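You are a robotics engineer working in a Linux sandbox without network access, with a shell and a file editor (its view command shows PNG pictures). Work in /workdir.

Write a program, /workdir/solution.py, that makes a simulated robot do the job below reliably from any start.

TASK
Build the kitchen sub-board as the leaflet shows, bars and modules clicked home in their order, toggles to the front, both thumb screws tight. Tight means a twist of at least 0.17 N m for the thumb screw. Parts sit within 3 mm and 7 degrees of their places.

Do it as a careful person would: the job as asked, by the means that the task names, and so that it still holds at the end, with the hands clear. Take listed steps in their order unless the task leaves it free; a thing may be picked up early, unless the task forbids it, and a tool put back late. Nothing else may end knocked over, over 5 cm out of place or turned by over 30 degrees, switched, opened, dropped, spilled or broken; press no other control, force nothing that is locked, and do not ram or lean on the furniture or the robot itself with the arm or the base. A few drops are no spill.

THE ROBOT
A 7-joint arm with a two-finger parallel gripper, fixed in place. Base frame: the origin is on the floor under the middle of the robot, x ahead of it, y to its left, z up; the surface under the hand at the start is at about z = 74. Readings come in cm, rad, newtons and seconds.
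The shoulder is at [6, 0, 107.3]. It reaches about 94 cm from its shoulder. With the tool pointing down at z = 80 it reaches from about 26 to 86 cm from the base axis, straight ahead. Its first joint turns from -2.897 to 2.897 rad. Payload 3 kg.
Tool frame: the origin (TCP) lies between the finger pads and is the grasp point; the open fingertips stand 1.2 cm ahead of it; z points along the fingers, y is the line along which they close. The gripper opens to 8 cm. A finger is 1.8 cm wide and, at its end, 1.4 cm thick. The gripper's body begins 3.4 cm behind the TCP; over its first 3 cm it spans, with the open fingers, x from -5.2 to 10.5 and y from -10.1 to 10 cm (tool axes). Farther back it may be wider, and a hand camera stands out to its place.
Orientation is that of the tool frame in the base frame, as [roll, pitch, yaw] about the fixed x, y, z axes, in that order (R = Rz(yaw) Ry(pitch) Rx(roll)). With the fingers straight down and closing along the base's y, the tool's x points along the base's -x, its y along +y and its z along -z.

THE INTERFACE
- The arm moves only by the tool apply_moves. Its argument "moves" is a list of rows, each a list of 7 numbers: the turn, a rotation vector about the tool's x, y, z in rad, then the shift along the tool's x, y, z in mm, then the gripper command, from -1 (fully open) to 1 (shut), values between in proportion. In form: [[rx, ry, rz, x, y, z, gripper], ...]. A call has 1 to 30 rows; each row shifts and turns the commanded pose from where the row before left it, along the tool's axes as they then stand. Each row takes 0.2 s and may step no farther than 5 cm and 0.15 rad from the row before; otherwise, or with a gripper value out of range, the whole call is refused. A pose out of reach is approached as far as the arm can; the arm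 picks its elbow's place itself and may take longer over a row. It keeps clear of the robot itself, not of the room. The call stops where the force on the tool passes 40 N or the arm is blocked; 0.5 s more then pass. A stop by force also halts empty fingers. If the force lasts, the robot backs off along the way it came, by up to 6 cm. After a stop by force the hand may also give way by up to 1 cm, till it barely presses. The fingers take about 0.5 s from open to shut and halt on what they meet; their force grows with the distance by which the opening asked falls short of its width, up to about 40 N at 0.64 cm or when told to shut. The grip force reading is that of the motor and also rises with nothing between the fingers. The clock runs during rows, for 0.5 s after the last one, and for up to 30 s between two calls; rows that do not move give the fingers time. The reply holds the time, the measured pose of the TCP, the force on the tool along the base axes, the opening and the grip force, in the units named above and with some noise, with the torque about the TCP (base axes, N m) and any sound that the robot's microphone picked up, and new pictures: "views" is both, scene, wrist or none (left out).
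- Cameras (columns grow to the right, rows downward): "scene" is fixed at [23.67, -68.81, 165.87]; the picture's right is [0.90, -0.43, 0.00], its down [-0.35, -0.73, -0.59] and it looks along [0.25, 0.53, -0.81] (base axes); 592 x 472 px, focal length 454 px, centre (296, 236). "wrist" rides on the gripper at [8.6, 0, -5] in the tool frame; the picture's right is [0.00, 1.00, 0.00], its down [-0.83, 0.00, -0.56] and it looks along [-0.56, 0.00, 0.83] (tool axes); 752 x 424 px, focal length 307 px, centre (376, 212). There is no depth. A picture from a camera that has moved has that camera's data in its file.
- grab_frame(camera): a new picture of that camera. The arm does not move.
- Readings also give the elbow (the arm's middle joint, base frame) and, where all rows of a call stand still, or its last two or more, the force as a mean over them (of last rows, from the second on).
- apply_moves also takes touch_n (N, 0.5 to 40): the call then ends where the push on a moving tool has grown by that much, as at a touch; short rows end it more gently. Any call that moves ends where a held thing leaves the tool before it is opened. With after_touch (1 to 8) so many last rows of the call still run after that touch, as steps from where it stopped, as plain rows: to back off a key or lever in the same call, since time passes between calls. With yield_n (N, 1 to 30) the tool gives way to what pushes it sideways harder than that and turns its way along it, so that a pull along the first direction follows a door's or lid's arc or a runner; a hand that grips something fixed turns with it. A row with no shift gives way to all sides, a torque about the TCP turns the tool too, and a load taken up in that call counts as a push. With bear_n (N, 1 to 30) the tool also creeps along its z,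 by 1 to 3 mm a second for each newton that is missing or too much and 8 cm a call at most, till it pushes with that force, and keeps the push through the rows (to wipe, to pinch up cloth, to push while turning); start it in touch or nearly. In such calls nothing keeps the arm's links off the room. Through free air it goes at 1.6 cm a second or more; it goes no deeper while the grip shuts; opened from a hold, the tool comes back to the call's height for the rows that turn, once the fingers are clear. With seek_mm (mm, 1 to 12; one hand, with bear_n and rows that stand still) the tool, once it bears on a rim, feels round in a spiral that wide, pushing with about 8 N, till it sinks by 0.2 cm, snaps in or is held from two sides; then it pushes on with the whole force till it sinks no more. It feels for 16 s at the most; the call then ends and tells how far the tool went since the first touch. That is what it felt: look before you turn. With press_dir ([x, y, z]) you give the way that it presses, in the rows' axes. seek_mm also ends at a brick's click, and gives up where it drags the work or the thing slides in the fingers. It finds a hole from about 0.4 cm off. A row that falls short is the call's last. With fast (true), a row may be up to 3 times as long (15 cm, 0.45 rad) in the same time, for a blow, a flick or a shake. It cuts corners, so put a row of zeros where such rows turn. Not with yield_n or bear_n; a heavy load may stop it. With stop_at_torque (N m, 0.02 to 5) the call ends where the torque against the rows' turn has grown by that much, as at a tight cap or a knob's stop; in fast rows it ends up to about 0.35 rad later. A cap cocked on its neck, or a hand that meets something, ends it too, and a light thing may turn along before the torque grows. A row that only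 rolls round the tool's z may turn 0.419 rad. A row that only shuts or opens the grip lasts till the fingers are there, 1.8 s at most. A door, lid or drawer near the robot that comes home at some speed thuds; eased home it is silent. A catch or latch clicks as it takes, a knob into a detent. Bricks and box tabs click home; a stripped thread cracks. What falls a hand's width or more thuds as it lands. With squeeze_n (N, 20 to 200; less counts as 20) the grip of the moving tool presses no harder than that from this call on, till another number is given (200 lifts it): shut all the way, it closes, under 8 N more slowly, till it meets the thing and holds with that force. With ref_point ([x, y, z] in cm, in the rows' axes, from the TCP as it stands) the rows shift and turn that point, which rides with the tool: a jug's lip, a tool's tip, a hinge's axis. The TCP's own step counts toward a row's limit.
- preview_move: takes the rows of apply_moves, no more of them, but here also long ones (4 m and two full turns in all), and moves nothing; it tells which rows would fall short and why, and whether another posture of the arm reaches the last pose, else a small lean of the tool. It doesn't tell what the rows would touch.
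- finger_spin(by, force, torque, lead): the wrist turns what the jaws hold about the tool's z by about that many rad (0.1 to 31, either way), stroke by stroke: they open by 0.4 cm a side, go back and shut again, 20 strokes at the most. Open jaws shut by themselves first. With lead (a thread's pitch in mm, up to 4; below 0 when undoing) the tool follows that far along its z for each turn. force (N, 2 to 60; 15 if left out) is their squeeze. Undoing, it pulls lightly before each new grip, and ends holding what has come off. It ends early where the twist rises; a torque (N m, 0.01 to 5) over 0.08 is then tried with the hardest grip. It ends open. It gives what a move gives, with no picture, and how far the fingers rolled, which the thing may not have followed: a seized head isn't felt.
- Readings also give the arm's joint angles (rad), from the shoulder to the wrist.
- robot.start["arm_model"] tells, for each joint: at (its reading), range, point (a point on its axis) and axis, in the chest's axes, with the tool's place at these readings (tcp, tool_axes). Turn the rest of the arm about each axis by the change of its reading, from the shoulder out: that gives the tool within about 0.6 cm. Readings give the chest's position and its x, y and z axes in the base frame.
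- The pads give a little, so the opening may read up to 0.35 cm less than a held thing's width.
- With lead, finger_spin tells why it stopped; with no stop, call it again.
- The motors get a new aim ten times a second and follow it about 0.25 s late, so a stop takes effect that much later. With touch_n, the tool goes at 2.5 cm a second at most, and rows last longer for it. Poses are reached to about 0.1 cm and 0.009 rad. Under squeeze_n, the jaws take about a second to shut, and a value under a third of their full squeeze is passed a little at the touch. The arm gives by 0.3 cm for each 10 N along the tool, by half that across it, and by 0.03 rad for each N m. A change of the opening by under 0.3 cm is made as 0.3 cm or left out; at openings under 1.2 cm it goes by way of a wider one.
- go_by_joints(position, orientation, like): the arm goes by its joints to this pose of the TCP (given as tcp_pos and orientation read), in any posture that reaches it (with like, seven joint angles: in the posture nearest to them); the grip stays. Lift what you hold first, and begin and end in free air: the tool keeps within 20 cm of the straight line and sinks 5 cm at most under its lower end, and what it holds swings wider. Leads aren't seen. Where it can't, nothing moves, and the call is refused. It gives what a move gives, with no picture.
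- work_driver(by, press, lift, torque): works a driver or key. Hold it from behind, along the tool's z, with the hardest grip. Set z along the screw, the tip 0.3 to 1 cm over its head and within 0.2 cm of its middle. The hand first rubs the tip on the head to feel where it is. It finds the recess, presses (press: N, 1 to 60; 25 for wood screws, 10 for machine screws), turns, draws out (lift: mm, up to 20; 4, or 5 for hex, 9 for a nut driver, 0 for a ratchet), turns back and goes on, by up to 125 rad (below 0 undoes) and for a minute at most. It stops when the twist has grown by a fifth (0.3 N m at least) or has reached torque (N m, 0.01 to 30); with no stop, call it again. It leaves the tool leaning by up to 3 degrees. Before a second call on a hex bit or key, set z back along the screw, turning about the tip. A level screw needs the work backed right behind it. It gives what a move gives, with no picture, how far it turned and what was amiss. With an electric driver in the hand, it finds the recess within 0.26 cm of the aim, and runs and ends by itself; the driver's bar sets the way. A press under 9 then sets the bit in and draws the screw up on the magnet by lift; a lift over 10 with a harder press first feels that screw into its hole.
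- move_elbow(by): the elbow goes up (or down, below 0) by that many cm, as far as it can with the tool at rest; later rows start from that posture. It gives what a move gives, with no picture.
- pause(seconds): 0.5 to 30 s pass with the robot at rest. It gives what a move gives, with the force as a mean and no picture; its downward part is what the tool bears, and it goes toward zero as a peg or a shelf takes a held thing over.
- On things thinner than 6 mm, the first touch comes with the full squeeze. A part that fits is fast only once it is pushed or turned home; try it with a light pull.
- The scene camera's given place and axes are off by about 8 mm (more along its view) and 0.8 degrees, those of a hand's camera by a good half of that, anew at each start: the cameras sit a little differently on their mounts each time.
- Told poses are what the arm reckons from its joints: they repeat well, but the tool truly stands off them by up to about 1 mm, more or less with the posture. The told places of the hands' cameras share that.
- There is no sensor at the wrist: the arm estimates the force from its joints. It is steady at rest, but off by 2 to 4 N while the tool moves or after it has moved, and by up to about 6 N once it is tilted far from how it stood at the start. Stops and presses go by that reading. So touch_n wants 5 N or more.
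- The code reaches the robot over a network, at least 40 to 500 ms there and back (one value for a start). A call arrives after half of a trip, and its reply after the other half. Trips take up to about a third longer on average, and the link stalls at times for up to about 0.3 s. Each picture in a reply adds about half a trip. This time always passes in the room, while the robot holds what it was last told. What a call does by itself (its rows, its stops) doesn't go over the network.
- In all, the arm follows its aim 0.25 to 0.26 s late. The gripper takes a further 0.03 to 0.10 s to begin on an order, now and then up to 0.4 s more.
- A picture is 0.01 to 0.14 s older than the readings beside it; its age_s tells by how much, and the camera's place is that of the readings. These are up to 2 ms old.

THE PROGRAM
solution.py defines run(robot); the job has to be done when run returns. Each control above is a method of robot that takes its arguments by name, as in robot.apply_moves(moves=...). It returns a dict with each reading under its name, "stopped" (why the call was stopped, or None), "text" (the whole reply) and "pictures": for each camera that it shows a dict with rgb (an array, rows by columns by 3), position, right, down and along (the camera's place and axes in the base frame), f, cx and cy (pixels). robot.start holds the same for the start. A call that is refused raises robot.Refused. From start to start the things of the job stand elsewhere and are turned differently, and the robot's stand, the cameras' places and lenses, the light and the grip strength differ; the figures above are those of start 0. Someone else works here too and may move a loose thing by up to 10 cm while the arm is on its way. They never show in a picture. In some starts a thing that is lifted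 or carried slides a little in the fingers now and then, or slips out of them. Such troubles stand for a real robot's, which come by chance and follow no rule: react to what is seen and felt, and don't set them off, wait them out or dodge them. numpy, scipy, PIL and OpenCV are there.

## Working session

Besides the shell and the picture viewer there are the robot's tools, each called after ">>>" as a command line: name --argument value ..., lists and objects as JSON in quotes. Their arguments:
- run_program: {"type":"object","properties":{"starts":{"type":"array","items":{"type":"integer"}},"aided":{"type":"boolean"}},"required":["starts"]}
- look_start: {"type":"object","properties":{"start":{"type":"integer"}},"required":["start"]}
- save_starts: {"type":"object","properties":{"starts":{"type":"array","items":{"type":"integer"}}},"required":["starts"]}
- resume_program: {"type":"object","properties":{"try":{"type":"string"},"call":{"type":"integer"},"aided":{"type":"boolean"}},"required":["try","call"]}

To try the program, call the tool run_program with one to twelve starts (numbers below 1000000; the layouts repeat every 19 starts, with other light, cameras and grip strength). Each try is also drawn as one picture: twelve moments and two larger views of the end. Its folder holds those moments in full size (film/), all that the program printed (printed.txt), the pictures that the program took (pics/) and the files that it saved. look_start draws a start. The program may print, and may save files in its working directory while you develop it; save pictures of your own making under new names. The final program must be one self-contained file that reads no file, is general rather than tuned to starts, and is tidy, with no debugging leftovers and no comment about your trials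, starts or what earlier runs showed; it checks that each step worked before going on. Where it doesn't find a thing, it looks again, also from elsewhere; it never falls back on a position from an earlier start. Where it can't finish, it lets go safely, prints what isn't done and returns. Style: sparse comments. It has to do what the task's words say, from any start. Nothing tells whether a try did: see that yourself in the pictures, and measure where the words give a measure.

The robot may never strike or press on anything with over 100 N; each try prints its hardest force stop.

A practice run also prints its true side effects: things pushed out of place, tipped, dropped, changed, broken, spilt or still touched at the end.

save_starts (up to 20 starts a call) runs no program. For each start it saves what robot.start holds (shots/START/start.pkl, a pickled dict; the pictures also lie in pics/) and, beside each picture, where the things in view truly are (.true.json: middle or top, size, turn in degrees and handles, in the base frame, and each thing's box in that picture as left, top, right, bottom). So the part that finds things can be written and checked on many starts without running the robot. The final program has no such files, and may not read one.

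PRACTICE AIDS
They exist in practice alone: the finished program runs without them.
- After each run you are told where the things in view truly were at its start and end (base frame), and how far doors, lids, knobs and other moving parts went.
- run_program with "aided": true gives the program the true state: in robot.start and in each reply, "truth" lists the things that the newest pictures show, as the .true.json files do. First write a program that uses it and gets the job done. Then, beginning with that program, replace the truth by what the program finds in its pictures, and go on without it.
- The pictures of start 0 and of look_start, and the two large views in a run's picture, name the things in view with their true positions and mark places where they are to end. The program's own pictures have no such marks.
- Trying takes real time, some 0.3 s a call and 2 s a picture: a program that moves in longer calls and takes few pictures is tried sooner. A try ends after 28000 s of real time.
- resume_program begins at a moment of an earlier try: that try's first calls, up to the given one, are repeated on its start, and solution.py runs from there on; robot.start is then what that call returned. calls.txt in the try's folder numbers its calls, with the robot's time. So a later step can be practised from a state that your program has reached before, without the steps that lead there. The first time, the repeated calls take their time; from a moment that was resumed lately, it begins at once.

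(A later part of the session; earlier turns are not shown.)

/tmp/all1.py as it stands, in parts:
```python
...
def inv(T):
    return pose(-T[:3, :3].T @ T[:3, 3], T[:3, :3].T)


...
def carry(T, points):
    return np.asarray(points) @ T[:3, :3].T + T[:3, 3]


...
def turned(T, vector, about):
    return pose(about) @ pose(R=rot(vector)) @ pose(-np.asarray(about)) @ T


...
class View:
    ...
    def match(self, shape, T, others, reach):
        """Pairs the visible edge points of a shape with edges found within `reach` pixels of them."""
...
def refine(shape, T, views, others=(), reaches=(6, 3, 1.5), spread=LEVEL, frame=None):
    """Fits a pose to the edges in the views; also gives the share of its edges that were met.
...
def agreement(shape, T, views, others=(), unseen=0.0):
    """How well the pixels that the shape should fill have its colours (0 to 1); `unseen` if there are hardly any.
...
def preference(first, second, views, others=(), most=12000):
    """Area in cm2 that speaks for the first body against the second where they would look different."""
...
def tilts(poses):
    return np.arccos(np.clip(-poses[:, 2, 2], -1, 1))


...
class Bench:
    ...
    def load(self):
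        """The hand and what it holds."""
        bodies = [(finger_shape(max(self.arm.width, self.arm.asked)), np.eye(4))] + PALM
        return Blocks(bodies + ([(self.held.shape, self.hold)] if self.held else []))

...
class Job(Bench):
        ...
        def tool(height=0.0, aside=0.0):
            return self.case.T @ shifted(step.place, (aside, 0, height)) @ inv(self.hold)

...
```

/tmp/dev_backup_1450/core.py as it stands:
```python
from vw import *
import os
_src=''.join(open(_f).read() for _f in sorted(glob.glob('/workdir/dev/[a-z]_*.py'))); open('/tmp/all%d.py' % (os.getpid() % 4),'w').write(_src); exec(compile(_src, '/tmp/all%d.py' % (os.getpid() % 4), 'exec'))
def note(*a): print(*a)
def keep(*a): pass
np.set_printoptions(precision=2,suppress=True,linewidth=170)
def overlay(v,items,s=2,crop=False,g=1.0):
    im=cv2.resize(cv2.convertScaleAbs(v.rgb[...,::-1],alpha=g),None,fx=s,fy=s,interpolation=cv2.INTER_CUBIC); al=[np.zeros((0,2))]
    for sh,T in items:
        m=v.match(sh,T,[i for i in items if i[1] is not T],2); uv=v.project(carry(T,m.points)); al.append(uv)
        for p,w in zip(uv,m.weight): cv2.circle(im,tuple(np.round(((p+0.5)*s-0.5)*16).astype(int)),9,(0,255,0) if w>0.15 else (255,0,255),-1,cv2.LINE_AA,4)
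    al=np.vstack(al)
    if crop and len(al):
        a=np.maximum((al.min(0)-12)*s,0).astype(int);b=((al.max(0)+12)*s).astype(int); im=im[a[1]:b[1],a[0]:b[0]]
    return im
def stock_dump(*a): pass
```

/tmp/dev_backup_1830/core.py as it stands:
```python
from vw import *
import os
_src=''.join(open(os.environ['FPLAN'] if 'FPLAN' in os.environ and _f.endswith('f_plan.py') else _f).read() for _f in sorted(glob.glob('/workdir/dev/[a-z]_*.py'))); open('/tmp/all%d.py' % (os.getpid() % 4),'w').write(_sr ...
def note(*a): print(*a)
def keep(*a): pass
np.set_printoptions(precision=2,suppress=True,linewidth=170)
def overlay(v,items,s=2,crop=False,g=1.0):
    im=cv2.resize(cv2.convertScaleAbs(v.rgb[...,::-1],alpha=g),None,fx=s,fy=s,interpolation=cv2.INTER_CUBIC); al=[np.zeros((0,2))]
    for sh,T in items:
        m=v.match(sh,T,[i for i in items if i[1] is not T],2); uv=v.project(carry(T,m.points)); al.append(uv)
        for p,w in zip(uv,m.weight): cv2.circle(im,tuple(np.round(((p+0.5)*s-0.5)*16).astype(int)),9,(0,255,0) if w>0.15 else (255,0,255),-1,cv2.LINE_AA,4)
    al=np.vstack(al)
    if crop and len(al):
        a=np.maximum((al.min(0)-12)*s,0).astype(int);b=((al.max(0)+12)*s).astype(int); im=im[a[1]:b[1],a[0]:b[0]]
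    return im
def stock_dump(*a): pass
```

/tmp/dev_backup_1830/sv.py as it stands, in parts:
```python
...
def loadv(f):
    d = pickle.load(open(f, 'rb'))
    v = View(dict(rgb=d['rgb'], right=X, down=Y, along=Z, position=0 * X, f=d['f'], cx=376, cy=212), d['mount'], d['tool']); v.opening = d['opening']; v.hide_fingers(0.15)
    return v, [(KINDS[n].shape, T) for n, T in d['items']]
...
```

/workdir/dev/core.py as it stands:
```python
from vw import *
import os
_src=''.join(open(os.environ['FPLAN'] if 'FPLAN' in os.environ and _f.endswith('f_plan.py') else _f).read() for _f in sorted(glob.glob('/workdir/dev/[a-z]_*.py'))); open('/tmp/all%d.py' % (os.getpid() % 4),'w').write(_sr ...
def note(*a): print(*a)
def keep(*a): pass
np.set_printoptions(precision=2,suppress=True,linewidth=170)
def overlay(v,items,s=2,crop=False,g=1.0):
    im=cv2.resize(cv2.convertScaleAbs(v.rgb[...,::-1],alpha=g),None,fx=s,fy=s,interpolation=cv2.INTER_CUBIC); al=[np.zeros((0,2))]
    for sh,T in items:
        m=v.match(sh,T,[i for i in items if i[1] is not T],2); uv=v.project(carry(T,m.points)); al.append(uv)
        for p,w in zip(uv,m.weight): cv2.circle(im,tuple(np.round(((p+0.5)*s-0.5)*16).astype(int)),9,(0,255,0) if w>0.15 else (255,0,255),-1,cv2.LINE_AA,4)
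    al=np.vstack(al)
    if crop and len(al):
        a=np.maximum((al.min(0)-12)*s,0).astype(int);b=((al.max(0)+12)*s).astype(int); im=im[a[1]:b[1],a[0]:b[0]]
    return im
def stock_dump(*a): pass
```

View /workdir/v/t.png

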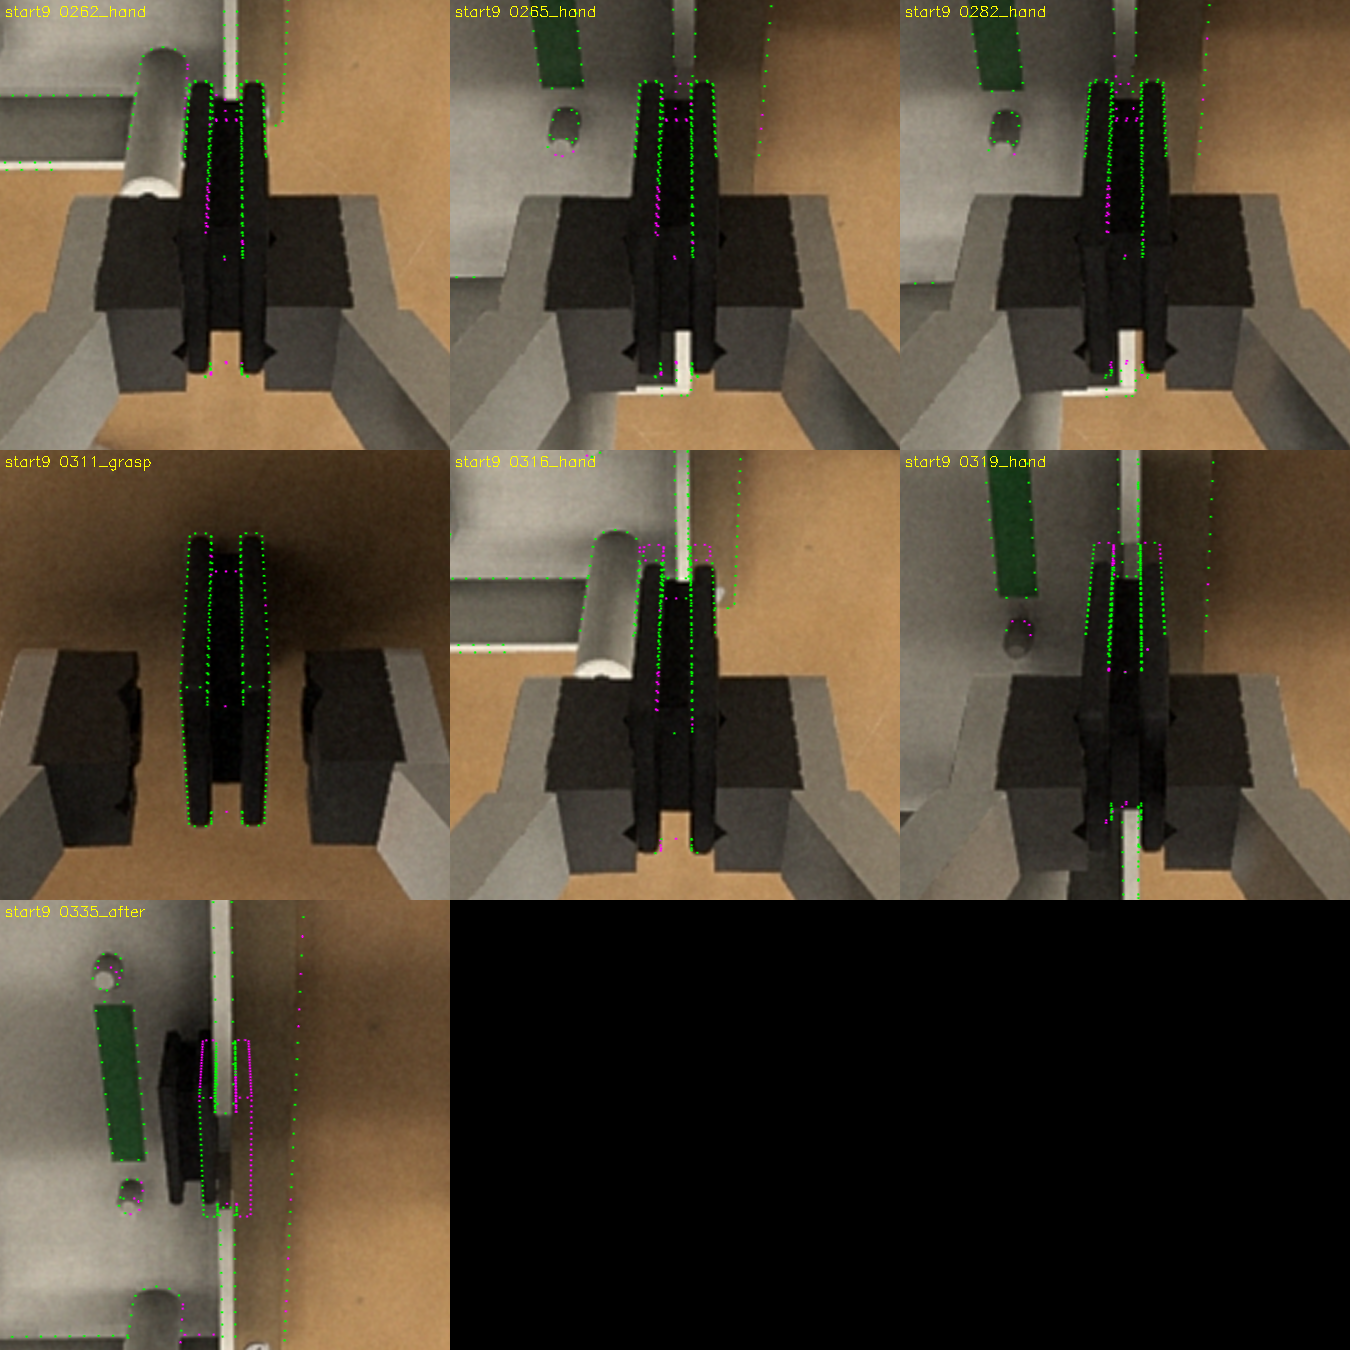

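View /workdir/v/t2.png

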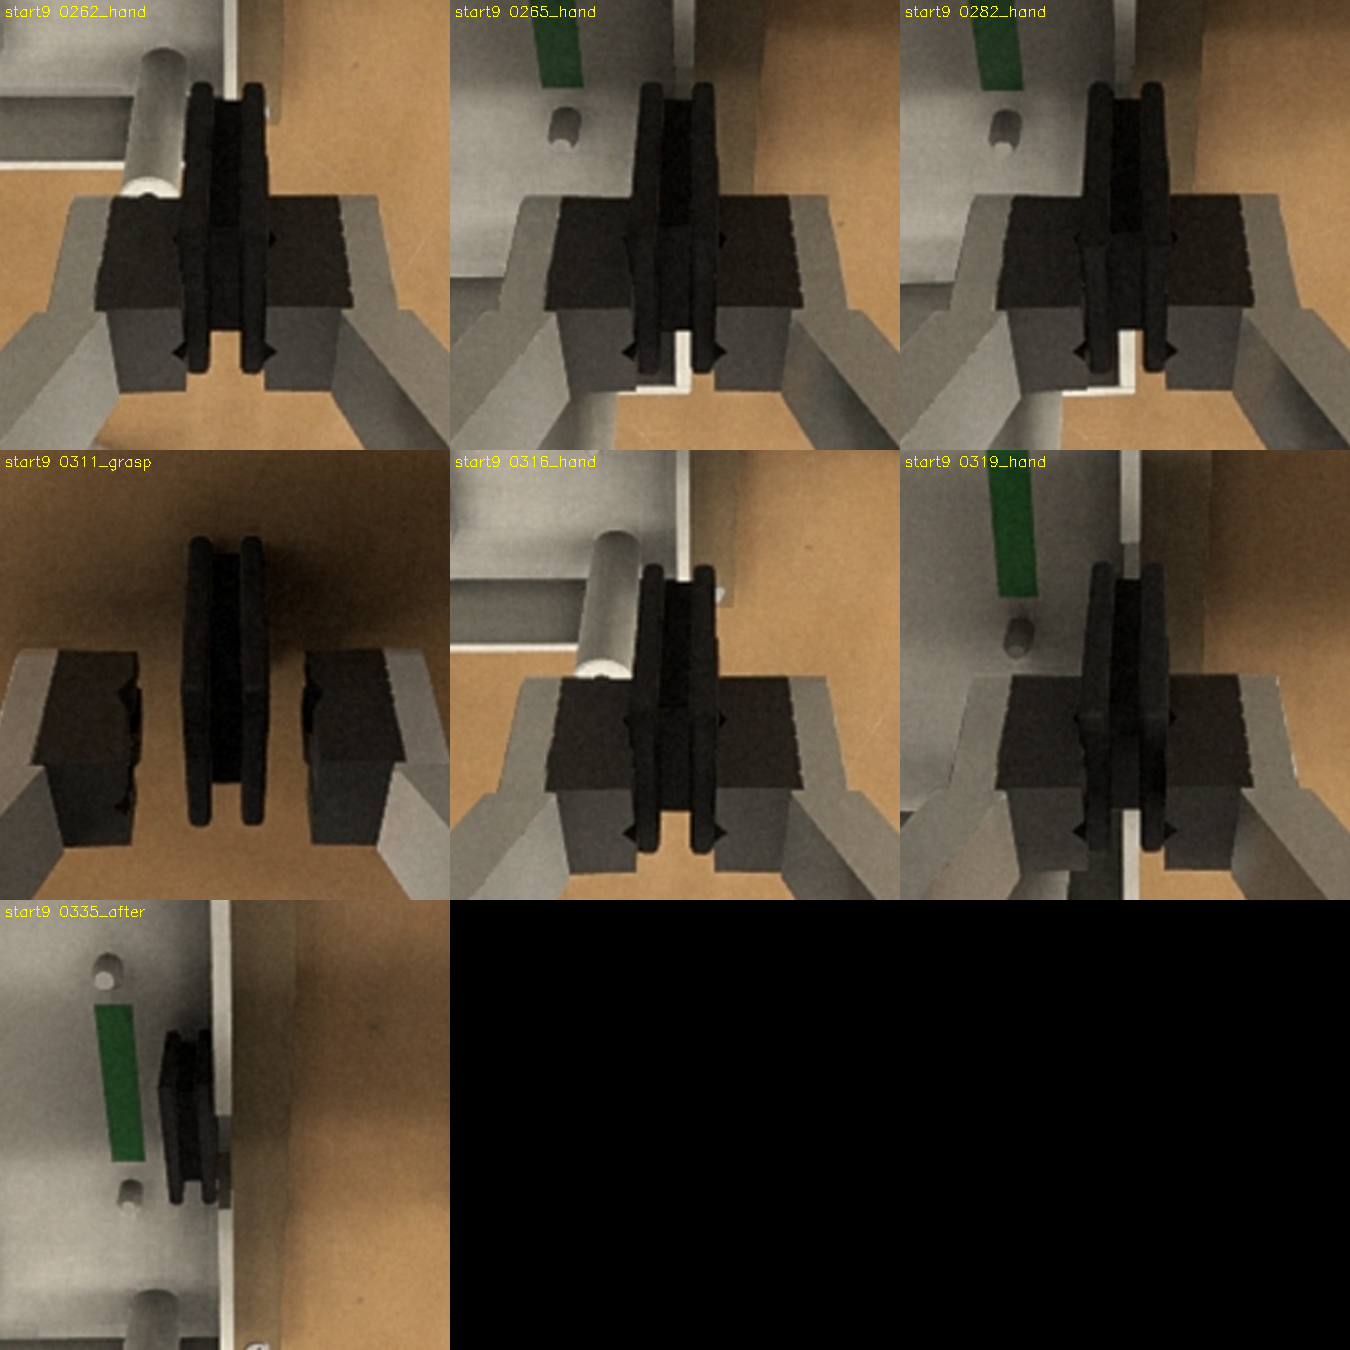

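```bash
cd /workdir/dev
cat > t37.py <<'E'
from sv import *
out = []
for f in sorted(glob.glob('/workdir/runs/0*/v*_grasp.pkl')):
    d = pickle.load(open(f, 'rb'))
    if d['items'][0][0] != 'grommet': continue
    v, items = loadv(f); shape, T = items[0]
    F = T @ turned(np.eye(4), Y * np.pi, shape.middle)
    along = abs(v.tool[:3, 1] @ T[:3, 1])
    vote = preference((shape, T), (shape, F), [v])
    ms = []
    for P in (T, F):
        P2, s = refine(shape, P, [v], (), (3, 2, 1.5), (0.05, 0.05, 0.05, 1e-6, 1e-6, 0.01)); ms.append(s * agreement(shape, P2, [v]))
    out.append((vote, f[14:-4], along, T[2, 2], ms, np.degrees(tilts(v.tool[None])[0]), carry(inv(v.tool) @ T, shape.middle)))
pickle.dump(out, open('/tmp/gv.pkl', 'wb'))
print(len(out))
for o in sorted(out):
    if o[2] > 0.9 and (o[0] < 0.1 or o[4][0] < o[4][1] + 0.03): print('%.3f %s up %.2f m %.2f %.2f tilt %.0f' % (o[0], o[1], o[3], *o[4], o[5]), o[6].round(1))
v = np.array([o[0] for o in out if o[2] > 0.9]); print(np.percentile(v, [0, 5, 10, 25, 50, 75, 100]))
print('others', np.round(sorted(o[0] for o in out if o[2] <= 0.9), 3))
E
export OMP_NUM_THREADS=1 OPENBLAS_NUM_THREADS=1; python t37.py
```

```text
371
-1.102 033_start71/v0306_grasp up -1.00 m 0.13 0.11 tilt 30 [-0.4 -0.   2.1]
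-0.567 033_start73/v0507_grasp up -1.00 m 0.20 0.17 tilt 30 [-0.3 -0.   2.1]
-0.300 033_start73/v0357_grasp up -1.00 m 0.18 0.16 tilt 30 [-0.5 -0.   1.9]
-0.257 033_start71/v0604_grasp up 1.00 m 0.57 0.60 tilt 0 [ 0.3 -0.   0.4]
-0.254 033_start71/v0496_grasp up 1.00 m 0.62 0.63 tilt 0 [0.2 0.  0.4]
-0.252 033_start71/v0463_grasp up 1.00 m 0.59 0.57 tilt 0 [ 0.  -0.1  0.4]
-0.244 033_start71/v0399_grasp up 1.00 m 0.58 0.59 tilt 0 [ 0.  -0.   0.5]
-0.236 025_start32/v0371_grasp up -1.00 m 0.34 0.31 tilt 30 [-0.3  0.   2.1]
-0.233 033_start72/v0207_grasp up 1.00 m 0.62 0.65 tilt 0 [ 0.1 -0.   0.5]
-0.233 033_start74/v0299_grasp up 1.00 m 0.56 0.57 tilt 0 [-0.1 -0.1  0.5]
-0.233 025_start32/v0243_grasp up 1.00 m 0.60 0.62 tilt 0 [-0.1  0.   0.4]
-0.232 033_start71/v0253_grasp up 1.00 m 0.58 0.59 tilt 0 [0.2 0.  0.5]
-0.231 025_start32/v0329_grasp up 1.00 m 0.57 0.57 tilt 0 [-0.   0.1  0.6]
-0.230 033_start72/v0252_grasp up 1.00 m 0.59 0.64 tilt 0 [0.1 0.1 0.5]
-0.223 042_start9/v0311_grasp up 1.00 m 0.60 0.65 tilt 0 [0.  0.1 1.2]
-0.213 033_start73/v0456_grasp up 1.00 m 0.61 0.68 tilt 0 [0.1 0.  0.4]
-0.210 026_start36/v0200_grasp up 1.00 m 0.59 0.62 tilt 0 [-0.1 -0.   0.4]
-0.208 033_start71/v0530_grasp up 1.00 m 0.56 0.57 tilt 0 [ 0.  -0.   0.5]
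-0.206 033_start73/v0397_grasp up 1.00 m 0.60 0.67 tilt 0 [0.  0.  0.3]
-0.205 033_start73/v0317_grasp up 1.00 m 0.63 0.67 tilt 0 [0.1 0.  0.5]
-0.204 042_start9/v0189_grasp up 1.00 m 0.61 0.60 tilt 0 [-0.2  0.1  1.1]
-0.198 025_start31/v0380_grasp up 1.00 m 0.57 0.60 tilt 0 [ 0.1 -0.   0.5]
-0.192 042_start9/v0257_grasp up 1.00 m 0.60 0.67 tilt 0 [0.1 0.  1.1]
-0.161 033_start71/v0570_grasp up 1.00 m 0.55 0.54 tilt 0 [-0.3  0.   0.5]
-0.150 033_start71/v0661_grasp up 1.00 m 0.53 0.53 tilt 0 [-0.1 -0.1  0.3]
-0.135 025_start31/v0220_grasp up 1.00 m 0.00 0.00 tilt 0 [0.1 0.  0.4]
-0.110 025_start32/v0289_grasp up -1.00 m 0.22 0.20 tilt 30 [-0.5  0.1  2. ]
-0.052 027_start40/v0182_grasp up 1.00 m 0.52 0.49 tilt 0 [ 0.  -0.1  0.4]
-0.049 024_start21/v0069_grasp up 0.85 m 0.54 0.50 tilt 32 [-0.5  0.1  1.1]
-0.028 022_start0/v0128_grasp up 1.00 m 0.60 0.59 tilt 0 [ 0.  -0.   0.4]
-0.024 033_start74/v0168_grasp up 1.00 m 0.38 0.41 tilt 3 [ 0.9 -0.1  1. ]
-0.019 028_start47/v0046_grasp up 1.00 m 0.60 0.57 tilt 0 [0.2 0.  0.4]
-0.017 033_start76/v0181_grasp up 1.00 m 0.62 0.61 tilt 0 [-0.1 -0.   0.3]
-0.017 027_start40/v0104_grasp up 1.00 m 0.55 0.52 tilt 0 [ 0.  -0.1  0.5]
-0.017 031_start68/v0071_grasp up 1.00 m 0.57 0.58 tilt 0 [-0.  -0.   0.5]
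-0.015 031_start68/v0126_grasp up 1.00 m 0.62 0.60 tilt 0 [-0.1 -0.1  0.4]
-0.015 030_start62/v0048_grasp up 1.00 m 0.59 0.55 tilt 0 [ 0.3 -0.1  0.3]
-0.014 029_start56/v0069_grasp up 1.00 m 0.63 0.63 tilt 0 [ 0.2 -0.   0.6]
-0.013 022_start0/v0101_grasp up 1.00 m 0.57 0.57 tilt 0 [0.1 0.  0.4]
-0.011 027_start40/v0049_grasp up 1.00 m 0.51 0.49 tilt 0 [-0.3 -0.1  0.3]
-0.011 027_start40/v0126_grasp up 1.00 m 0.49 0.46 tilt 0 [0.  0.1 0.4]
-0.008 026_start33/v0069_grasp up 1.00 m 0.61 0.58 tilt 0 [-0.   0.   0.4]
-0.008 026_start33/v0094_grasp up 1.00 m 0.51 0.48 tilt 0 [0.2 0.  0.3]
-0.007 025_start30/v0096_grasp up 0.78 m 0.69 0.70 tilt 38 [-0.5 -0.   1.1]
-0.007 022_start0/v0074_grasp up 1.00 m 0.56 0.57 tilt 0 [ 0.  -0.1  0.4]
-0.006 042_start9/v0234_grasp up -1.00 m 0.15 0.14 tilt 30 [0.1 0.  2.4]
-0.005 027_start43/v0046_grasp up 1.00 m 0.57 0.57 tilt 0 [0.2 0.1 0.4]
-0.003 033_start71/v0345_grasp up 1.00 m 0.62 0.63 tilt 0 [ 0.  -0.   0.2]
-0.001 033_start72/v0403_grasp up 1.00 m 0.56 0.53 tilt 0 [0.  0.1 0.5]
0.001 033_start74/v0347_grasp up -1.00 m 0.00 0.00 tilt 35 [-0.4  0.   1.6]
0.001 025_start31/v0422_grasp up -1.00 m 0.01 0.01 tilt 35 [-0.3  0.1  1.5]
0.001 033_start71/v0711_grasp up -1.00 m 0.00 0.00 tilt 35 [-0.4  0.   1.5]
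0.003 026_start36/v0245_grasp up -1.00 m 0.01 0.01 tilt 35 [-0.3  0.   1.6]
0.004 033_start76/v0251_grasp up 1.00 m 0.58 0.57 tilt 0 [0.  0.  0.4]
0.005 029_start58/v0196_grasp up 1.00 m 0.64 0.61 tilt 0 [ 0.  -0.   0.5]
0.006 028_start50/v0048_grasp up 1.00 m 0.61 0.56 tilt 0 [ 0.  -0.   1.3]
0.007 013_start1/v0046_grasp up 1.00 m 0.61 0.58 tilt 0 [ 0.  -0.   0.3]
0.008 023_start1/v0056_grasp up 1.00 m 0.59 0.59 tilt 0 [-0.1  0.   0.4]
0.009 032_start69/v0046_grasp up 1.00 m 0.64 0.63 tilt 0 [0.  0.  1.2]
0.010 014_start1/v0090_grasp up 1.00 m 0.65 0.62 tilt 0 [-0.1 -0.   0.1]
0.011 033_start76/v0093_grasp up 1.00 m 0.58 0.57 tilt 0 [0.3 0.  0.6]
0.012 033_start73/v0091_grasp up 1.00 m 0.65 0.62 tilt 0 [0.  0.1 0.4]
0.012 026_start35/v0101_grasp up 1.00 m 0.63 0.62 tilt 0 [ 0.  -0.   0.4]
0.012 027_start43/v0092_grasp up 1.00 m 0.61 0.61 tilt 0 [ 0.2 -0.   0.4]
0.013 013_start1/v0090_grasp up 1.00 m 0.67 0.62 tilt 0 [-0.1 -0.1  0.1]
0.013 028_start50/v0074_grasp up 1.00 m 0.57 0.50 tilt 0 [-0.   0.   0.4]
0.014 042_start2/v0046_grasp up 1.00 m 0.57 0.56 tilt 0 [ 0.2 -0.   0.5]
0.016 028_start45/v0047_grasp up 1.00 m 0.53 0.49 tilt 0 [ 0.5 -0.1  0.5]
0.018 027_start42/v0100_grasp up 1.00 m 0.57 0.54 tilt 0 [-0.  -0.1  0.4]
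0.018 031_start65/v0046_grasp up 1.00 m 0.58 0.55 tilt 0 [ 0.6 -0.   0.7]
0.018 042_start73/v0066_grasp up 1.00 m 0.63 0.60 tilt 0 [-0.  -0.1  0.5]
0.018 029_start58/v0174_grasp up -0.00 m 0.63 0.66 tilt 35 [-0.3 -0.   1.7]
0.019 032_start70/v0090_grasp up 1.00 m 0.64 0.62 tilt 0 [0.  0.1 0.5]
0.020 023_start15/v0056_grasp up 1.00 m 0.68 0.62 tilt 0 [-0.   0.   0.4]
0.020 025_start32/v0389_grasp up 0.00 m 0.45 0.56 tilt 35 [-0.6  0.   1.5]
0.021 024_start21/v0046_grasp up 1.00 m 0.59 0.55 tilt 0 [-0.1 -0.1  0.6]
0.021 029_start57/v0073_grasp up 1.00 m 0.66 0.61 tilt 0 [-0.2  0.1  0.4]
0.022 025_start31/v0441_grasp up 0.00 m 0.62 0.62 tilt 35 [-0.6  0.1  1.4]
0.023 042_start71/v0074_grasp up 1.00 m 0.60 0.60 tilt 0 [ 0.2 -0.   0.5]
0.024 032_start69/v0123_grasp up 1.00 m 0.64 0.60 tilt 0 [0.  0.  0.5]
0.025 027_start42/v0046_grasp up 1.00 m 0.54 0.54 tilt 0 [-0.1 -0.   0.5]
0.025 025_start30/v0142_grasp up 1.00 m 0.11 0.14 tilt 0 [-0.3  0.   0.5]
0.026 025_start31/v0046_grasp up 1.00 m 0.67 0.63 tilt 0 [-0.1 -0.1  1.3]
0.026 029_start58/v0125_grasp up 1.00 m 0.62 0.62 tilt 0 [0.  0.  0.5]
0.027 029_start56/v0089_grasp up 1.00 m 0.59 0.61 tilt 0 [-0.1  0.   0.4]
0.031 025_start32/v0120_grasp up 1.00 m 0.62 0.61 tilt 0 [-0.  -0.   0.4]
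0.032 026_start36/v0075_grasp up 1.00 m 0.54 0.50 tilt 0 [-0.   0.   0.4]
0.032 042_start73/v0046_grasp up 1.00 m 0.70 0.67 tilt 0 [ 0.  -0.   0.5]
0.032 025_start32/v0450_grasp up 1.00 m 0.70 0.66 tilt 0 [-0.  -0.   0.6]
0.034 042_start73/v0120_grasp up 0.00 m 0.46 0.50 tilt 30 [-1.1  0.   1.6]
0.034 033_start71/v0072_grasp up 1.00 m 0.61 0.62 tilt 0 [0.2 0.  0.3]
0.034 033_start74/v0385_grasp up 1.00 m 0.59 0.54 tilt 0 [-0.  -0.   0.5]
0.035 032_start75/v0086_grasp up 1.00 m 0.64 0.62 tilt 0 [0.  0.  0.5]
0.036 026_start46/v0143_grasp up 1.00 m 0.68 0.62 tilt 0 [-0.   0.   0.4]
0.037 029_start54/v0072_grasp up 1.00 m 0.54 0.50 tilt 0 [-0.1 -0.1  0.5]
0.037 031_start65/v0118_grasp up 1.00 m 0.54 0.53 tilt 0 [0.1 0.  0.5]
0.038 023_start1/v0079_grasp up 1.00 m 0.66 0.60 tilt 0 [ 0.  -0.   0.4]
0.039 025_start31/v0170_grasp up 1.00 m 0.62 0.61 tilt 0 [0.  0.1 0.4]
0.040 025_start22/v0047_grasp up 1.00 m 0.56 0.52 tilt 0 [-0.1 -0.   0.5]
0.040 031_start67/v0046_grasp up 1.00 m 0.58 0.59 tilt 0 [ 0.1 -0.1  0.4]
0.040 023_start12/v0094_grasp up 1.00 m 0.60 0.52 tilt 0 [ 0.1 -0.   0.4]
0.041 032_start83/v0046_grasp up 1.00 m 0.58 0.54 tilt 0 [0.4 0.  0.5]
0.041 030_start63/v0046_grasp up 1.00 m 0.67 0.62 tilt 0 [ 0.5 -0.   0.5]
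0.042 029_start54/v0162_grasp up 1.00 m 0.62 0.58 tilt 0 [-0.   0.   0.6]
0.042 029_start54/v0093_grasp up 1.00 m 0.58 0.51 tilt 0 [-0.  -0.   0.5]
0.042 028_start53/v0048_grasp up 1.00 m 0.62 0.61 tilt 0 [-0.   0.1  0.3]
0.043 033_start73/v0047_grasp up 1.00 m 0.65 0.59 tilt 0 [ 0.1 -0.   0.5]
0.043 031_start66/v0046_grasp up 1.00 m 0.59 0.53 tilt 0 [0.2 0.  0.4]
0.045 031_start66/v0134_grasp up 1.00 m 0.59 0.59 tilt 1 [-0.  -0.1  1.1]
0.045 032_start72/v0157_grasp up 1.00 m 0.63 0.59 tilt 0 [ 0.1 -0.   0.5]
0.046 032_start69/v0181_grasp up 1.00 m 0.66 0.59 tilt 0 [ 0.  -0.   0.5]
0.046 013_start1/v0068_grasp up 1.00 m 0.65 0.60 tilt 0 [-0.   0.   0.1]
0.047 029_start54/v0114_grasp up 1.00 m 0.59 0.54 tilt 0 [-0.1  0.1  0.5]
0.047 025_start31/v0100_grasp up 1.00 m 0.64 0.62 tilt 0 [0.2 0.  1.1]
0.048 032_start70/v0133_grasp up 1.00 m 0.62 0.60 tilt 0 [ 0.  -0.   0.5]
0.049 025_start30/v0161_grasp up 1.00 m 0.43 0.48 tilt 1 [0.4 0.  1.3]
0.050 017_start1/v0112_grasp up 1.00 m 0.64 0.61 tilt 0 [0.1 0.  0.2]
0.050 026_start46/v0098_grasp up 1.00 m 0.64 0.61 tilt 0 [ 0.  -0.   0.5]
0.051 032_start83/v0162_grasp up 1.00 m 0.56 0.50 tilt 0 [-0.   0.   0.6]
0.051 027_start44/v0072_grasp up 1.00 m 0.67 0.66 tilt 0 [ 0.1 -0.   0.4]
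0.051 030_start61/v0096_grasp up 1.00 m 0.63 0.64 tilt 0 [-0.1 -0.   0.4]
0.052 030_start61/v0121_grasp up 1.00 m 0.62 0.62 tilt 0 [ 0.  -0.   0.5]
0.053 029_start55/v0117_grasp up 1.00 m 0.62 0.58 tilt 0 [-0.1 -0.   0.6]
0.053 023_start15/v0082_grasp up 1.00 m 0.63 0.62 tilt 0 [-0.   0.   1.1]
0.054 033_start72/v0046_grasp up 1.00 m 0.66 0.67 tilt 0 [0.  0.  0.5]
0.054 023_start12/v0049_grasp up 1.00 m 0.58 0.55 tilt 0 [ 0.  -0.1  1.6]
0.055 026_start36/v0286_grasp up 1.00 m 0.53 0.48 tilt 0 [-0.1  0.   0.6]
0.055 023_start1/v0134_grasp up 1.00 m 0.59 0.60 tilt 0 [ 0.  -0.1  0.4]
0.056 030_start63/v0069_grasp up 1.00 m 0.63 0.56 tilt 0 [-0.   0.   0.5]
0.057 030_start61/v0048_grasp up 1.00 m 0.58 0.62 tilt 0 [-0.   0.   0.4]
0.058 033_start74/v0259_grasp up 1.00 m 0.61 0.56 tilt 0 [-0.  -0.   0.6]
0.059 023_start1/v0103_grasp up 1.00 m 0.63 0.60 tilt 0 [0.1 0.  0.4]
0.059 042_start9/v0047_grasp up 1.00 m 0.58 0.58 tilt 0 [-0.1  0.1  0.4]
0.061 033_start71/v0094_grasp up 1.00 m 0.61 0.59 tilt 0 [ 0.4 -0.   0.4]
0.064 028_start48/v0130_grasp up 1.00 m 0.60 0.60 tilt 0 [-0.   0.1  0.6]
0.064 030_start63/v0114_grasp up 1.00 m 0.62 0.57 tilt 0 [-0.   0.   0.5]
0.065 032_start72/v0046_grasp up 1.00 m 0.59 0.64 tilt 0 [ 0.  -0.   0.3]
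0.066 027_start44/v0118_grasp up 1.00 m 0.60 0.60 tilt 0 [-0.  -0.   0.5]
0.067 024_start21/v0238_grasp up 1.00 m 0.65 0.58 tilt 0 [-0.  -0.   0.4]
0.067 017_start1/v0090_grasp up 1.00 m 0.63 0.59 tilt 0 [ 0.  -0.1  0.1]
0.068 023_start3/v0052_grasp up 1.00 m 0.50 0.46 tilt 0 [-0.  -0.   0.4]
0.069 027_start44/v0095_grasp up 1.00 m 0.66 0.66 tilt 0 [-0.   0.   0.5]
0.069 042_start2/v0092_grasp up 1.00 m 0.57 0.53 tilt 0 [-0.1 -0.   0.5]
0.070 032_start83/v0093_grasp up 1.00 m 0.50 0.46 tilt 0 [-0.  -0.1  0.4]
0.070 033_start73/v0650_grasp up 1.00 m 0.66 0.63 tilt 0 [ 0.  -0.   0.4]
0.071 030_start60/v0093_grasp up 1.00 m 0.62 0.56 tilt 0 [0.  0.  0.3]
0.071 030_start62/v0145_grasp up 1.00 m 0.64 0.61 tilt 0 [-0.   0.   0.5]
0.071 025_start31/v0149_grasp up 1.00 m 0.61 0.60 tilt 0 [ 0.  -0.   0.4]
0.073 033_start72/v0320_grasp up 1.00 m 0.63 0.60 tilt 0 [-0.  -0.   0.5]
0.073 023_start12/v0207_grasp up 1.00 m 0.55 0.54 tilt 0 [-0.1 -0.   0.4]
0.074 026_start46/v0047_grasp up 1.00 m 0.65 0.60 tilt 0 [-0.1 -0.   0.4]
0.077 030_start60/v0046_grasp up 1.00 m 0.56 0.54 tilt 0 [-0.2 -0.1  0.5]
0.077 033_start71/v0046_grasp up 1.00 m 0.63 0.62 tilt 0 [0.4 0.  0.3]
0.079 033_start76/v0118_grasp up 1.00 m 0.65 0.62 tilt 0 [-0.5 -0.1  0.4]
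0.083 033_start72/v0448_grasp up 1.00 m 0.63 0.60 tilt 0 [ 0.1 -0.   0.5]
0.084 026_start36/v0119_grasp up 1.00 m 0.55 0.50 tilt 0 [-0.   0.   0.4]
0.084 032_start72/v0071_grasp up 1.00 m 0.69 0.70 tilt 0 [-0.  -0.   1.2]
0.085 029_start56/v0046_grasp up 1.00 m 0.59 0.58 tilt 0 [ 0.5 -0.   0.4]
0.085 030_start63/v0090_grasp up 1.00 m 0.60 0.60 tilt 0 [ 0.1 -0.   0.5]
0.085 025_start32/v0163_grasp up 1.00 m 0.63 0.60 tilt 0 [-0.   0.1  0.6]
0.085 027_start42/v0079_grasp up 1.00 m 0.63 0.58 tilt 0 [-0.3 -0.   0.5]
0.086 026_start35/v0075_grasp up 1.00 m 0.64 0.62 tilt 0 [-0.   0.   0.5]
0.087 031_start68/v0046_grasp up 1.00 m 0.68 0.60 tilt 0 [-0.2  0.   0.5]
0.087 042_start71/v0102_grasp up 1.00 m 0.59 0.53 tilt 0 [-0.5 -0.   0.4]
0.088 030_start62/v0121_grasp up 1.00 m 0.61 0.63 tilt 30 [-0.2  0.   0.5]
0.091 029_start58/v0094_grasp up 1.00 m 0.66 0.60 tilt 0 [-0.  -0.   0.4]
0.091 024_start21/v0100_grasp up 1.00 m 0.74 0.68 tilt 0 [-0.1 -0.   2.1]
0.092 042_start9/v0128_grasp up 1.00 m 0.54 0.52 tilt 0 [0.  0.  0.5]
0.093 028_start48/v0046_grasp up 1.00 m 0.57 0.53 tilt 0 [0.2 0.  0.5]
0.093 025_start31/v0459_grasp up 1.00 m 0.60 0.57 tilt 0 [-0.   0.1  0.5]
0.094 025_start32/v0046_grasp up 1.00 m 0.54 0.56 tilt 0 [-1.1 -0.   0.5]
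0.094 026_start36/v0098_grasp up 1.00 m 0.57 0.53 tilt 0 [-0.  -0.   0.4]
0.095 033_start72/v0428_grasp up -0.01 m 0.68 0.62 tilt 55 [-0.4  0.1  1.6]
0.095 023_start3/v0103_grasp up 1.00 m 0.66 0.60 tilt 0 [-0.  -0.1  0.6]
0.096 030_start62/v0098_grasp up 1.00 m 0.59 0.58 tilt 0 [ 0.2 -0.   0.3]
0.096 030_start62/v0072_grasp up 1.00 m 0.59 0.54 tilt 0 [ 0.  -0.   0.4]
0.096 031_start64/v0099_grasp up 1.00 m 0.64 0.65 tilt 0 [0.  0.1 0.5]
0.097 027_start43/v0115_grasp up 1.00 m 0.66 0.65 tilt 30 [-0.4  0.1  0.6]
0.098 029_start58/v0047_grasp up 1.00 m 0.70 0.62 tilt 0 [-0.3  0.   0.5]
0.099 031_start67/v0072_grasp up 1.00 m 0.59 0.57 tilt 0 [-0.1 -0.1  0.5]
0.099 031_start65/v0067_grasp up 1.00 m 0.58 0.53 tilt 0 [ 0.6 -0.1  0.3]
0.099 032_start83/v0072_grasp up 1.00 m 0.51 0.46 tilt 0 [ 0.5 -0.   0.7]
0.102 028_start47/v0116_grasp up 1.00 m 0.63 0.62 tilt 0 [-0.1 -0.   1.1]
0.103 027_start39/v0136_grasp up 1.00 m 0.72 0.69 tilt 0 [0.1 0.  0.6]
0.104 032_start69/v0069_grasp up 1.00 m 0.66 0.63 tilt 0 [-0.   0.1  0.5]
0.105 032_start72/v0100_grasp up 1.00 m 0.61 0.61 tilt 0 [-0.9  0.   0.6]
0.112 032_start72/v0131_grasp up 1.00 m 0.60 0.58 tilt 0 [ 0.1 -0.1  0.3]
0.113 028_start50/v0128_grasp up 1.00 m 0.55 0.56 tilt 0 [-0.1  0.   0.6]
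0.114 028_start53/v0070_grasp up 1.00 m 0.67 0.65 tilt 0 [ 0. -0.  1.]
0.116 026_start37/v0094_grasp up 1.00 m 0.54 0.53 tilt 0 [ 0.1 -0.   0.3]
0.118 028_start53/v0095_grasp up 1.00 m 0.67 0.65 tilt 0 [-0.9  0.1  0.6]
0.121 028_start45/v0095_grasp up 1.00 m 0.51 0.49 tilt 0 [0.1 0.  0.5]
0.124 032_start70/v0070_grasp up 1.00 m 0.06 0.07 tilt 0 [0.3 0.1 0.5]
0.126 026_start35/v0047_grasp up 1.00 m 0.58 0.59 tilt 0 [ 0.  -0.   0.4]
0.128 025_start32/v0093_grasp up 1.00 m 0.06 0.06 tilt 0 [ 0.3 -0.   0.6]
0.131 027_start43/v0137_grasp up 1.00 m 0.61 0.58 tilt 0 [ 0.  -0.   0.4]
0.132 025_start32/v0406_grasp up 1.00 m 0.57 0.57 tilt 0 [-0.1 -0.   0.6]
0.132 026_start33/v0046_grasp up 1.00 m 0.56 0.55 tilt 0 [0.2 0.1 0.5]
0.136 033_start72/v0094_grasp up 1.00 m 0.64 0.64 tilt 0 [-0.  -0.1  1. ]
0.143 033_start71/v0749_grasp up 1.00 m 0.61 0.60 tilt 0 [ 0.  -0.   0.3]
0.149 030_start59/v0100_grasp up 1.00 m 0.61 0.60 tilt 0 [-0.   0.   0.5]
0.159 025_start30/v0074_grasp up 1.00 m 0.67 0.66 tilt 0 [0.  0.1 0.5]
0.166 023_start15/v0126_grasp up 1.00 m 0.68 0.65 tilt 0 [-1.3 -0.   0.5]
0.167 032_start75/v0046_grasp up 1.00 m 0.61 0.62 tilt 0 [0.5 0.1 0.4]
0.169 032_start70/v0046_grasp up 1.00 m 0.53 0.52 tilt 0 [-0.5 -0.1  1.2]
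0.172 027_start39/v0107_grasp up 1.00 m 0.62 0.60 tilt 0 [0.  0.1 0.3]
0.176 025_start30/v0046_grasp up 1.00 m 0.65 0.64 tilt 0 [-0.1  0.   0.5]
0.177 025_start30/v0122_grasp up 1.00 m 0.67 0.64 tilt 0 [-0.   0.   0.4]
0.190 027_start39/v0048_grasp up 1.00 m 0.61 0.58 tilt 0 [-0.2 -0.   0.4]
0.197 031_start64/v0080_grasp up 1.00 m 0.64 0.62 tilt 0 [-0.5 -0.   0.7]
0.207 033_start73/v0211_grasp up 1.00 m 0.44 0.43 tilt 0 [ 0.  -0.1  0.5]
[-1.1  -0.21 -0.02  0.02  0.08  0.13  0.31]
others [-0.09 -0.01 -0.01 -0.   -0.   -0.   -0.   -0.   -0.   -0.   -0.    0.    0.    0.    0.    0.    0.    0.    0.    0.    0.    0.    0.    0.    0.    0.    0.    0.
  0.    0.    0.    0.    0.    0.    0.    0.    0.    0.    0.    0.    0.    0.    0.    0.    0.    0.    0.    0.    0.    0.    0.    0.    0.    0.    0.    0.
  0.    0.    0.    0.    0.    0.    0.    0.    0.    0.    0.01  0.02]
```

```bash
cd /workdir/runs; awk '$1>=113 && $1<=153' 042_start73/log.txt | sed -E 's/ +/ /g; s/\[ /[/g; s/ \]/]/g' | cut -c1-190
cat > /tmp/af.py <<'E'
import glob, re, collections, numpy as np
A = collections.defaultdict(list); S = collections.defaultdict(list); H = collections.defaultdict(list)
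num = lambda s: [float(x) for x in re.findall(r'-?\d+\.?\d*', s)]
for f in sorted(glob.glob('/workdir/runs/0[2-4]*/log.txt')):
    if int(f[14:17]) < 25: continue
    kind = None
    for l in open(f):
        m = re.match(r'\d+ == (.*?) (final|aside|rough)', l)
        if m: kind = m.group(1)
        if re.match(r'\d+\s+after', l) and kind: A[kind].append((num(l)[1], f[14:-8], num(l)[0], num(l)[2:5], 'True' in l))
        if re.match(r'\d+\s+(seek|press) ', l) and kind: S[kind, l.split()[1]].append((np.hypot(*num(l)[1:3]), num(l)[3], f[14:-8], num(l)[0]))
        if re.match(r'\d+\s+in hand', l) and kind:
            n = num(l)
            if np.linalg.norm(n[3:6]) > 2: H[kind].append((f[14:-8], n[:9]))
for k, v in A.items():
    m = np.array([x[0] for x in v]); print(k, len(v), np.percentile(m, [0, 5, 25, 50, 100]).round(2), [x for x in sorted(v)[:4] if x[0] < 0.4])
for k, v in S.items():
    v = [x for x in v if x[1] < 10]
    if v: print(k, len(v), [(round(float(x[0]), 1),) + x[1:] for x in sorted(v)[-3:]])
for x in H['grommet']: print(x)
E
python /tmp/af.py
```

```text
113 after 0.65 [-0.39 -0.09 -0.01] home True
113 == grommet aside [0.93 0. 2.94] 0.98 [29.99] [39.49 23.45 75.46] t=296
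115 short [0.01 -0.04 0.45] [-0. 0. -0.] [0.45 0.01 0.19 2.73 1.7 0.3 -2.27] [0.3] False
117 relook 0.71/0.53 [-0.59 -3.19 0.] 0.53
120 second 0.60 [-0.04 -0.04 0.21] 0.31
121 width 0.92 27.90 off [-0.51 0.15 -0.41] [-0.25 0.09 -0.53]
126 in hand 0.49 0.49 [-0.59 -0.06 -0.12] [0.01 1.52 -0.]
130 down [0.16 -0.33 4.83] [2.3 2.4 -2.] True [65.24 4.76 74.] [0. 0. 1.]
132 == grommet final [0. 0. 1.66] 0.98 [0.] [65.24 4.76 75.23] t=342
135 relook 0.67/0.53 [0.32 -0.87 0.] 0.62
138 second 0.61 [-0.08 0.16 0.5] 0.73
139 width 0.97 27.00 off [0.43 0.08 -0.12] [0.03 -0.11 0.82]
143 in hand 0.66 0.66 [-0.21 0.06 -0.19] [0.03 -1.44 -0.01]
146 in hand 0.68 0.68 [-0.28 0.05 -0.1] [0.03 -0.87 -0.01]
146 case 0.69 [-0.04 -0.03 -0.33]
147 over [0.33 0.05 28.99] F [2.33 1.2 -1.2] 
148 touch [0.34 -0.37 0.89] F [0.85 -0.71 1.4] 21: the force on the tool changed by as much 
149 press [0.42 0.34 0.79] F [0.56 -3.82 14.6] 
153 after 0.69 [0.01 0.57 1.36] home True
153 == neutral bar final [-2.68 0. 3.14] 0.82 [0.04] [46.56 8.61 75.2] t=388
grommet 192 [0.25 0.62 0.66 0.7  0.91] [(0.25, '042_start9', 335.0, [0.29, -0.52, -0.05], True)]
neutral bar 45 [0.31 0.34 0.42 0.45 0.51] [(0.31, '028_start45', 211.0, [-0.01, 0.26, 0.47], True), (0.32, '025_start22', 194.0, [0.1, 0.1, 0.31], True), (0.33, '031_start67', 181.0, [-0.24, 0.36, 0.2], True), (0.37, '025_start31', 548.0, [0.24, 0.01, 0.34], True)]
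earth bar 44 [0.39 0.46 0.5  0.54 0.64] [(0.39, '025_start22', 264.0, [-0.03, -0.08, -0.26], True)]
main switch 38 [0.53 0.55 0.6  0.64 0.73] []
safety switch 38 [0.46 0.48 0.55 0.6  0.76] []
surge carrier 38 [0.36 0.42 0.48 0.56 0.77] [(0.36, '032_start83', 403.0, [0.58, -0.02, 0.41], True), (0.39, '031_start64', 345.0, [0.39, 0.25, 0.33], True)]
surge cartridge 38 [0.64 0.66 0.74 0.79 0.87] []
32 A breaker 38 [0.44 0.5  0.6  0.64 0.82] []
20 A breaker 74 [0.42 0.48 0.55 0.6  0.76] []
16 A breaker 74 [0.42 0.49 0.56 0.64 0.81] []
10 A breaker 36 [0.39 0.47 0.54 0.59 0.76] [(0.39, '025_start22', 830.0, [0.22, 0.41, 0.36], True)]
blank module 36 [0.35 0.41 0.48 0.53 0.67] [(0.35, '025_start22', 916.0, [0.76, 0.03, 0.64], True)]
cover 36 [0.49 0.5  0.53 0.55 0.74] []
thumb screw 73 [0.   0.4  0.66 0.69 0.8 ] [(0.0, '030_start60', 1082.0, [0.07, 0.07, 0.14], False), (0.06, '030_start60', 997.0, [0.05, 0.11, -0.39], False), (0.11, '030_start60', 956.0, [-0.25, 0.0, -0.07], False), (0.11, '030_start60', 1043.0, [-0.26, 0.06, -0.79], False)]
('grommet', 'seek') 101 [(1.6, 1.02, '026_start37', 83.0), (1.7, 0.44, '026_start36', 129.0), (7.2, -5.69, '042_start9', 323.0)]
('grommet', 'press') 201 [(1.7, -0.43, '030_start60', 132.0), (1.7, 0.35, '033_start72', 462.0), (7.0, -5.89, '042_start9', 324.0)]
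('main switch', 'press') 38 [(0.6, -0.04, '028_start48', 231.0), (0.8, 0.15, '030_start59', 248.0), (1.1, 0.03, '027_start40', 284.0)]
('safety switch', 'press') 38 [(0.5, 0.07, '027_start40', 307.0), (0.5, 0.4, '032_start75', 230.0), (0.6, 0.12, '025_start31', 816.0)]
('surge carrier', 'press') 38 [(1.0, -0.6, '031_start64', 341.0), (1.1, -0.82, '032_start69', 598.0), (1.7, -0.98, '028_start45', 343.0)]
('surge cartridge', 'press') 38 [(0.8, -0.69, '026_start35', 507.0), (0.8, -0.47, '027_start44', 354.0), (0.9, -0.31, '028_start50', 565.0)]
('32 A breaker', 'seek') 3 [(0.4, 1.51, '028_start53', 392.0), (0.5, 1.03, '030_start63', 403.0), (1.1, 0.71, '025_start22', 656.0)]
('32 A breaker', 'press') 38 [(0.5, 0.22, '028_start53', 393.0), (0.5, -0.02, '027_start40', 465.0), (0.7, -0.08, '025_start22', 657.0)]
('20 A breaker', 'press') 74 [(0.5, 0.14, '027_start39', 527.0), (0.7, 0.41, '026_start35', 735.0), (0.9, 0.08, '026_start36', 671.0)]
('16 A breaker', 'press') 74 [(0.7, 0.58, '029_start54', 685.0), (0.7, -0.19, '029_start56', 525.0), (0.8, -0.65, '025_start30', 1252.0)]
('10 A breaker', 'press') 36 [(0.7, 0.28, '030_start62', 655.0), (0.7, -0.05, '029_start54', 764.0), (0.8, 0.13, '025_start22', 826.0)]
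('blank module', 'press') 36 [(0.5, 0.02, '028_start53', 577.0), (0.6, -0.01, '027_start43', 605.0), (0.6, -0.04, '027_start40', 621.0)]
('16 A breaker', 'seek') 1 [(0.9, -0.65, '025_start30', 1251.0)]
('thumb screw', 'seek') 27 [(1.5, 5.73, '027_start44', 638.0), (1.9, 5.34, '028_start50', 997.0), (2.2, 5.91, '030_start63', 765.0)]
('neutral bar', 'seek') 2 [(2.7, 2.25, '027_start42', 273.0), (3.2, 1.87, '026_start36', 365.0)]
('surge cartridge', 'seek') 1 [(0.1, 4.18, '031_start68', 360.0)]
('025_start31', [52.0, 0.49, 0.63, 0.56, -0.06, 3.5, 0.03, -6.15, -0.01])
('025_start31', [175.0, 0.29, 0.57, 0.87, -0.01, 10.91, 0.03, -6.79, 0.0])
('025_start31', [428.0, 0.33, 0.49, -4.36, 0.12, 5.25, -0.02, -0.65, 0.02])
('025_start32', [296.0, 0.46, 0.62, -4.83, -0.09, 4.64, 0.03, -2.58, 0.03])
('029_start54', [121.0, 0.16, 0.43, -0.1, 0.07, 10.59, -0.03, -8.4, 0.0])
('029_start54', [124.0, 0.34, 0.45, -0.64, -0.14, 6.94, 0.02, -8.02, -0.02])
('032_start69', [54.0, 0.5, 0.64, -1.09, -0.07, 3.19, -0.01, 4.5, -0.0])
('032_start69', [128.0, 0.33, 0.61, 0.31, -0.09, 7.22, -0.0, 6.86, -0.02])
('032_start69', [186.0, 0.29, 0.57, -0.42, -0.01, 7.35, -0.0, 7.3, -0.03])
('032_start72', [107.0, 0.18, 0.56, 1.55, 0.29, 10.94, -0.09, 12.46, 0.04])
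('033_start71', [468.0, 0.28, 0.47, -0.38, 0.13, 6.91, 0.01, -34.51, -0.01])
('033_start71', [503.0, 0.29, 0.44, -0.1, -0.12, 3.54, -0.01, -33.72, -0.02])
('033_start71', [539.0, 0.29, 0.45, 0.01, -0.02, 7.06, 0.0, -34.42, -0.0])
('033_start71', [577.0, 0.25, 0.47, -0.66, -0.23, 6.76, -0.01, -35.97, 0.0])
('033_start71', [580.0, 0.24, 0.38, -2.99, 0.11, 5.76, -0.01, -9.01, 0.0])
('033_start73', [402.0, 0.27, 0.55, -0.17, -0.19, 7.1, 0.05, 7.62, -0.04])
('033_start73', [434.0, 0.39, 0.56, 0.07, 0.2, 3.08, -0.01, -8.43, 0.01])
('042_start9', [316.0, 0.39, 0.53, -0.61, -0.02, 6.85, -0.01, -10.31, 0.04])
```

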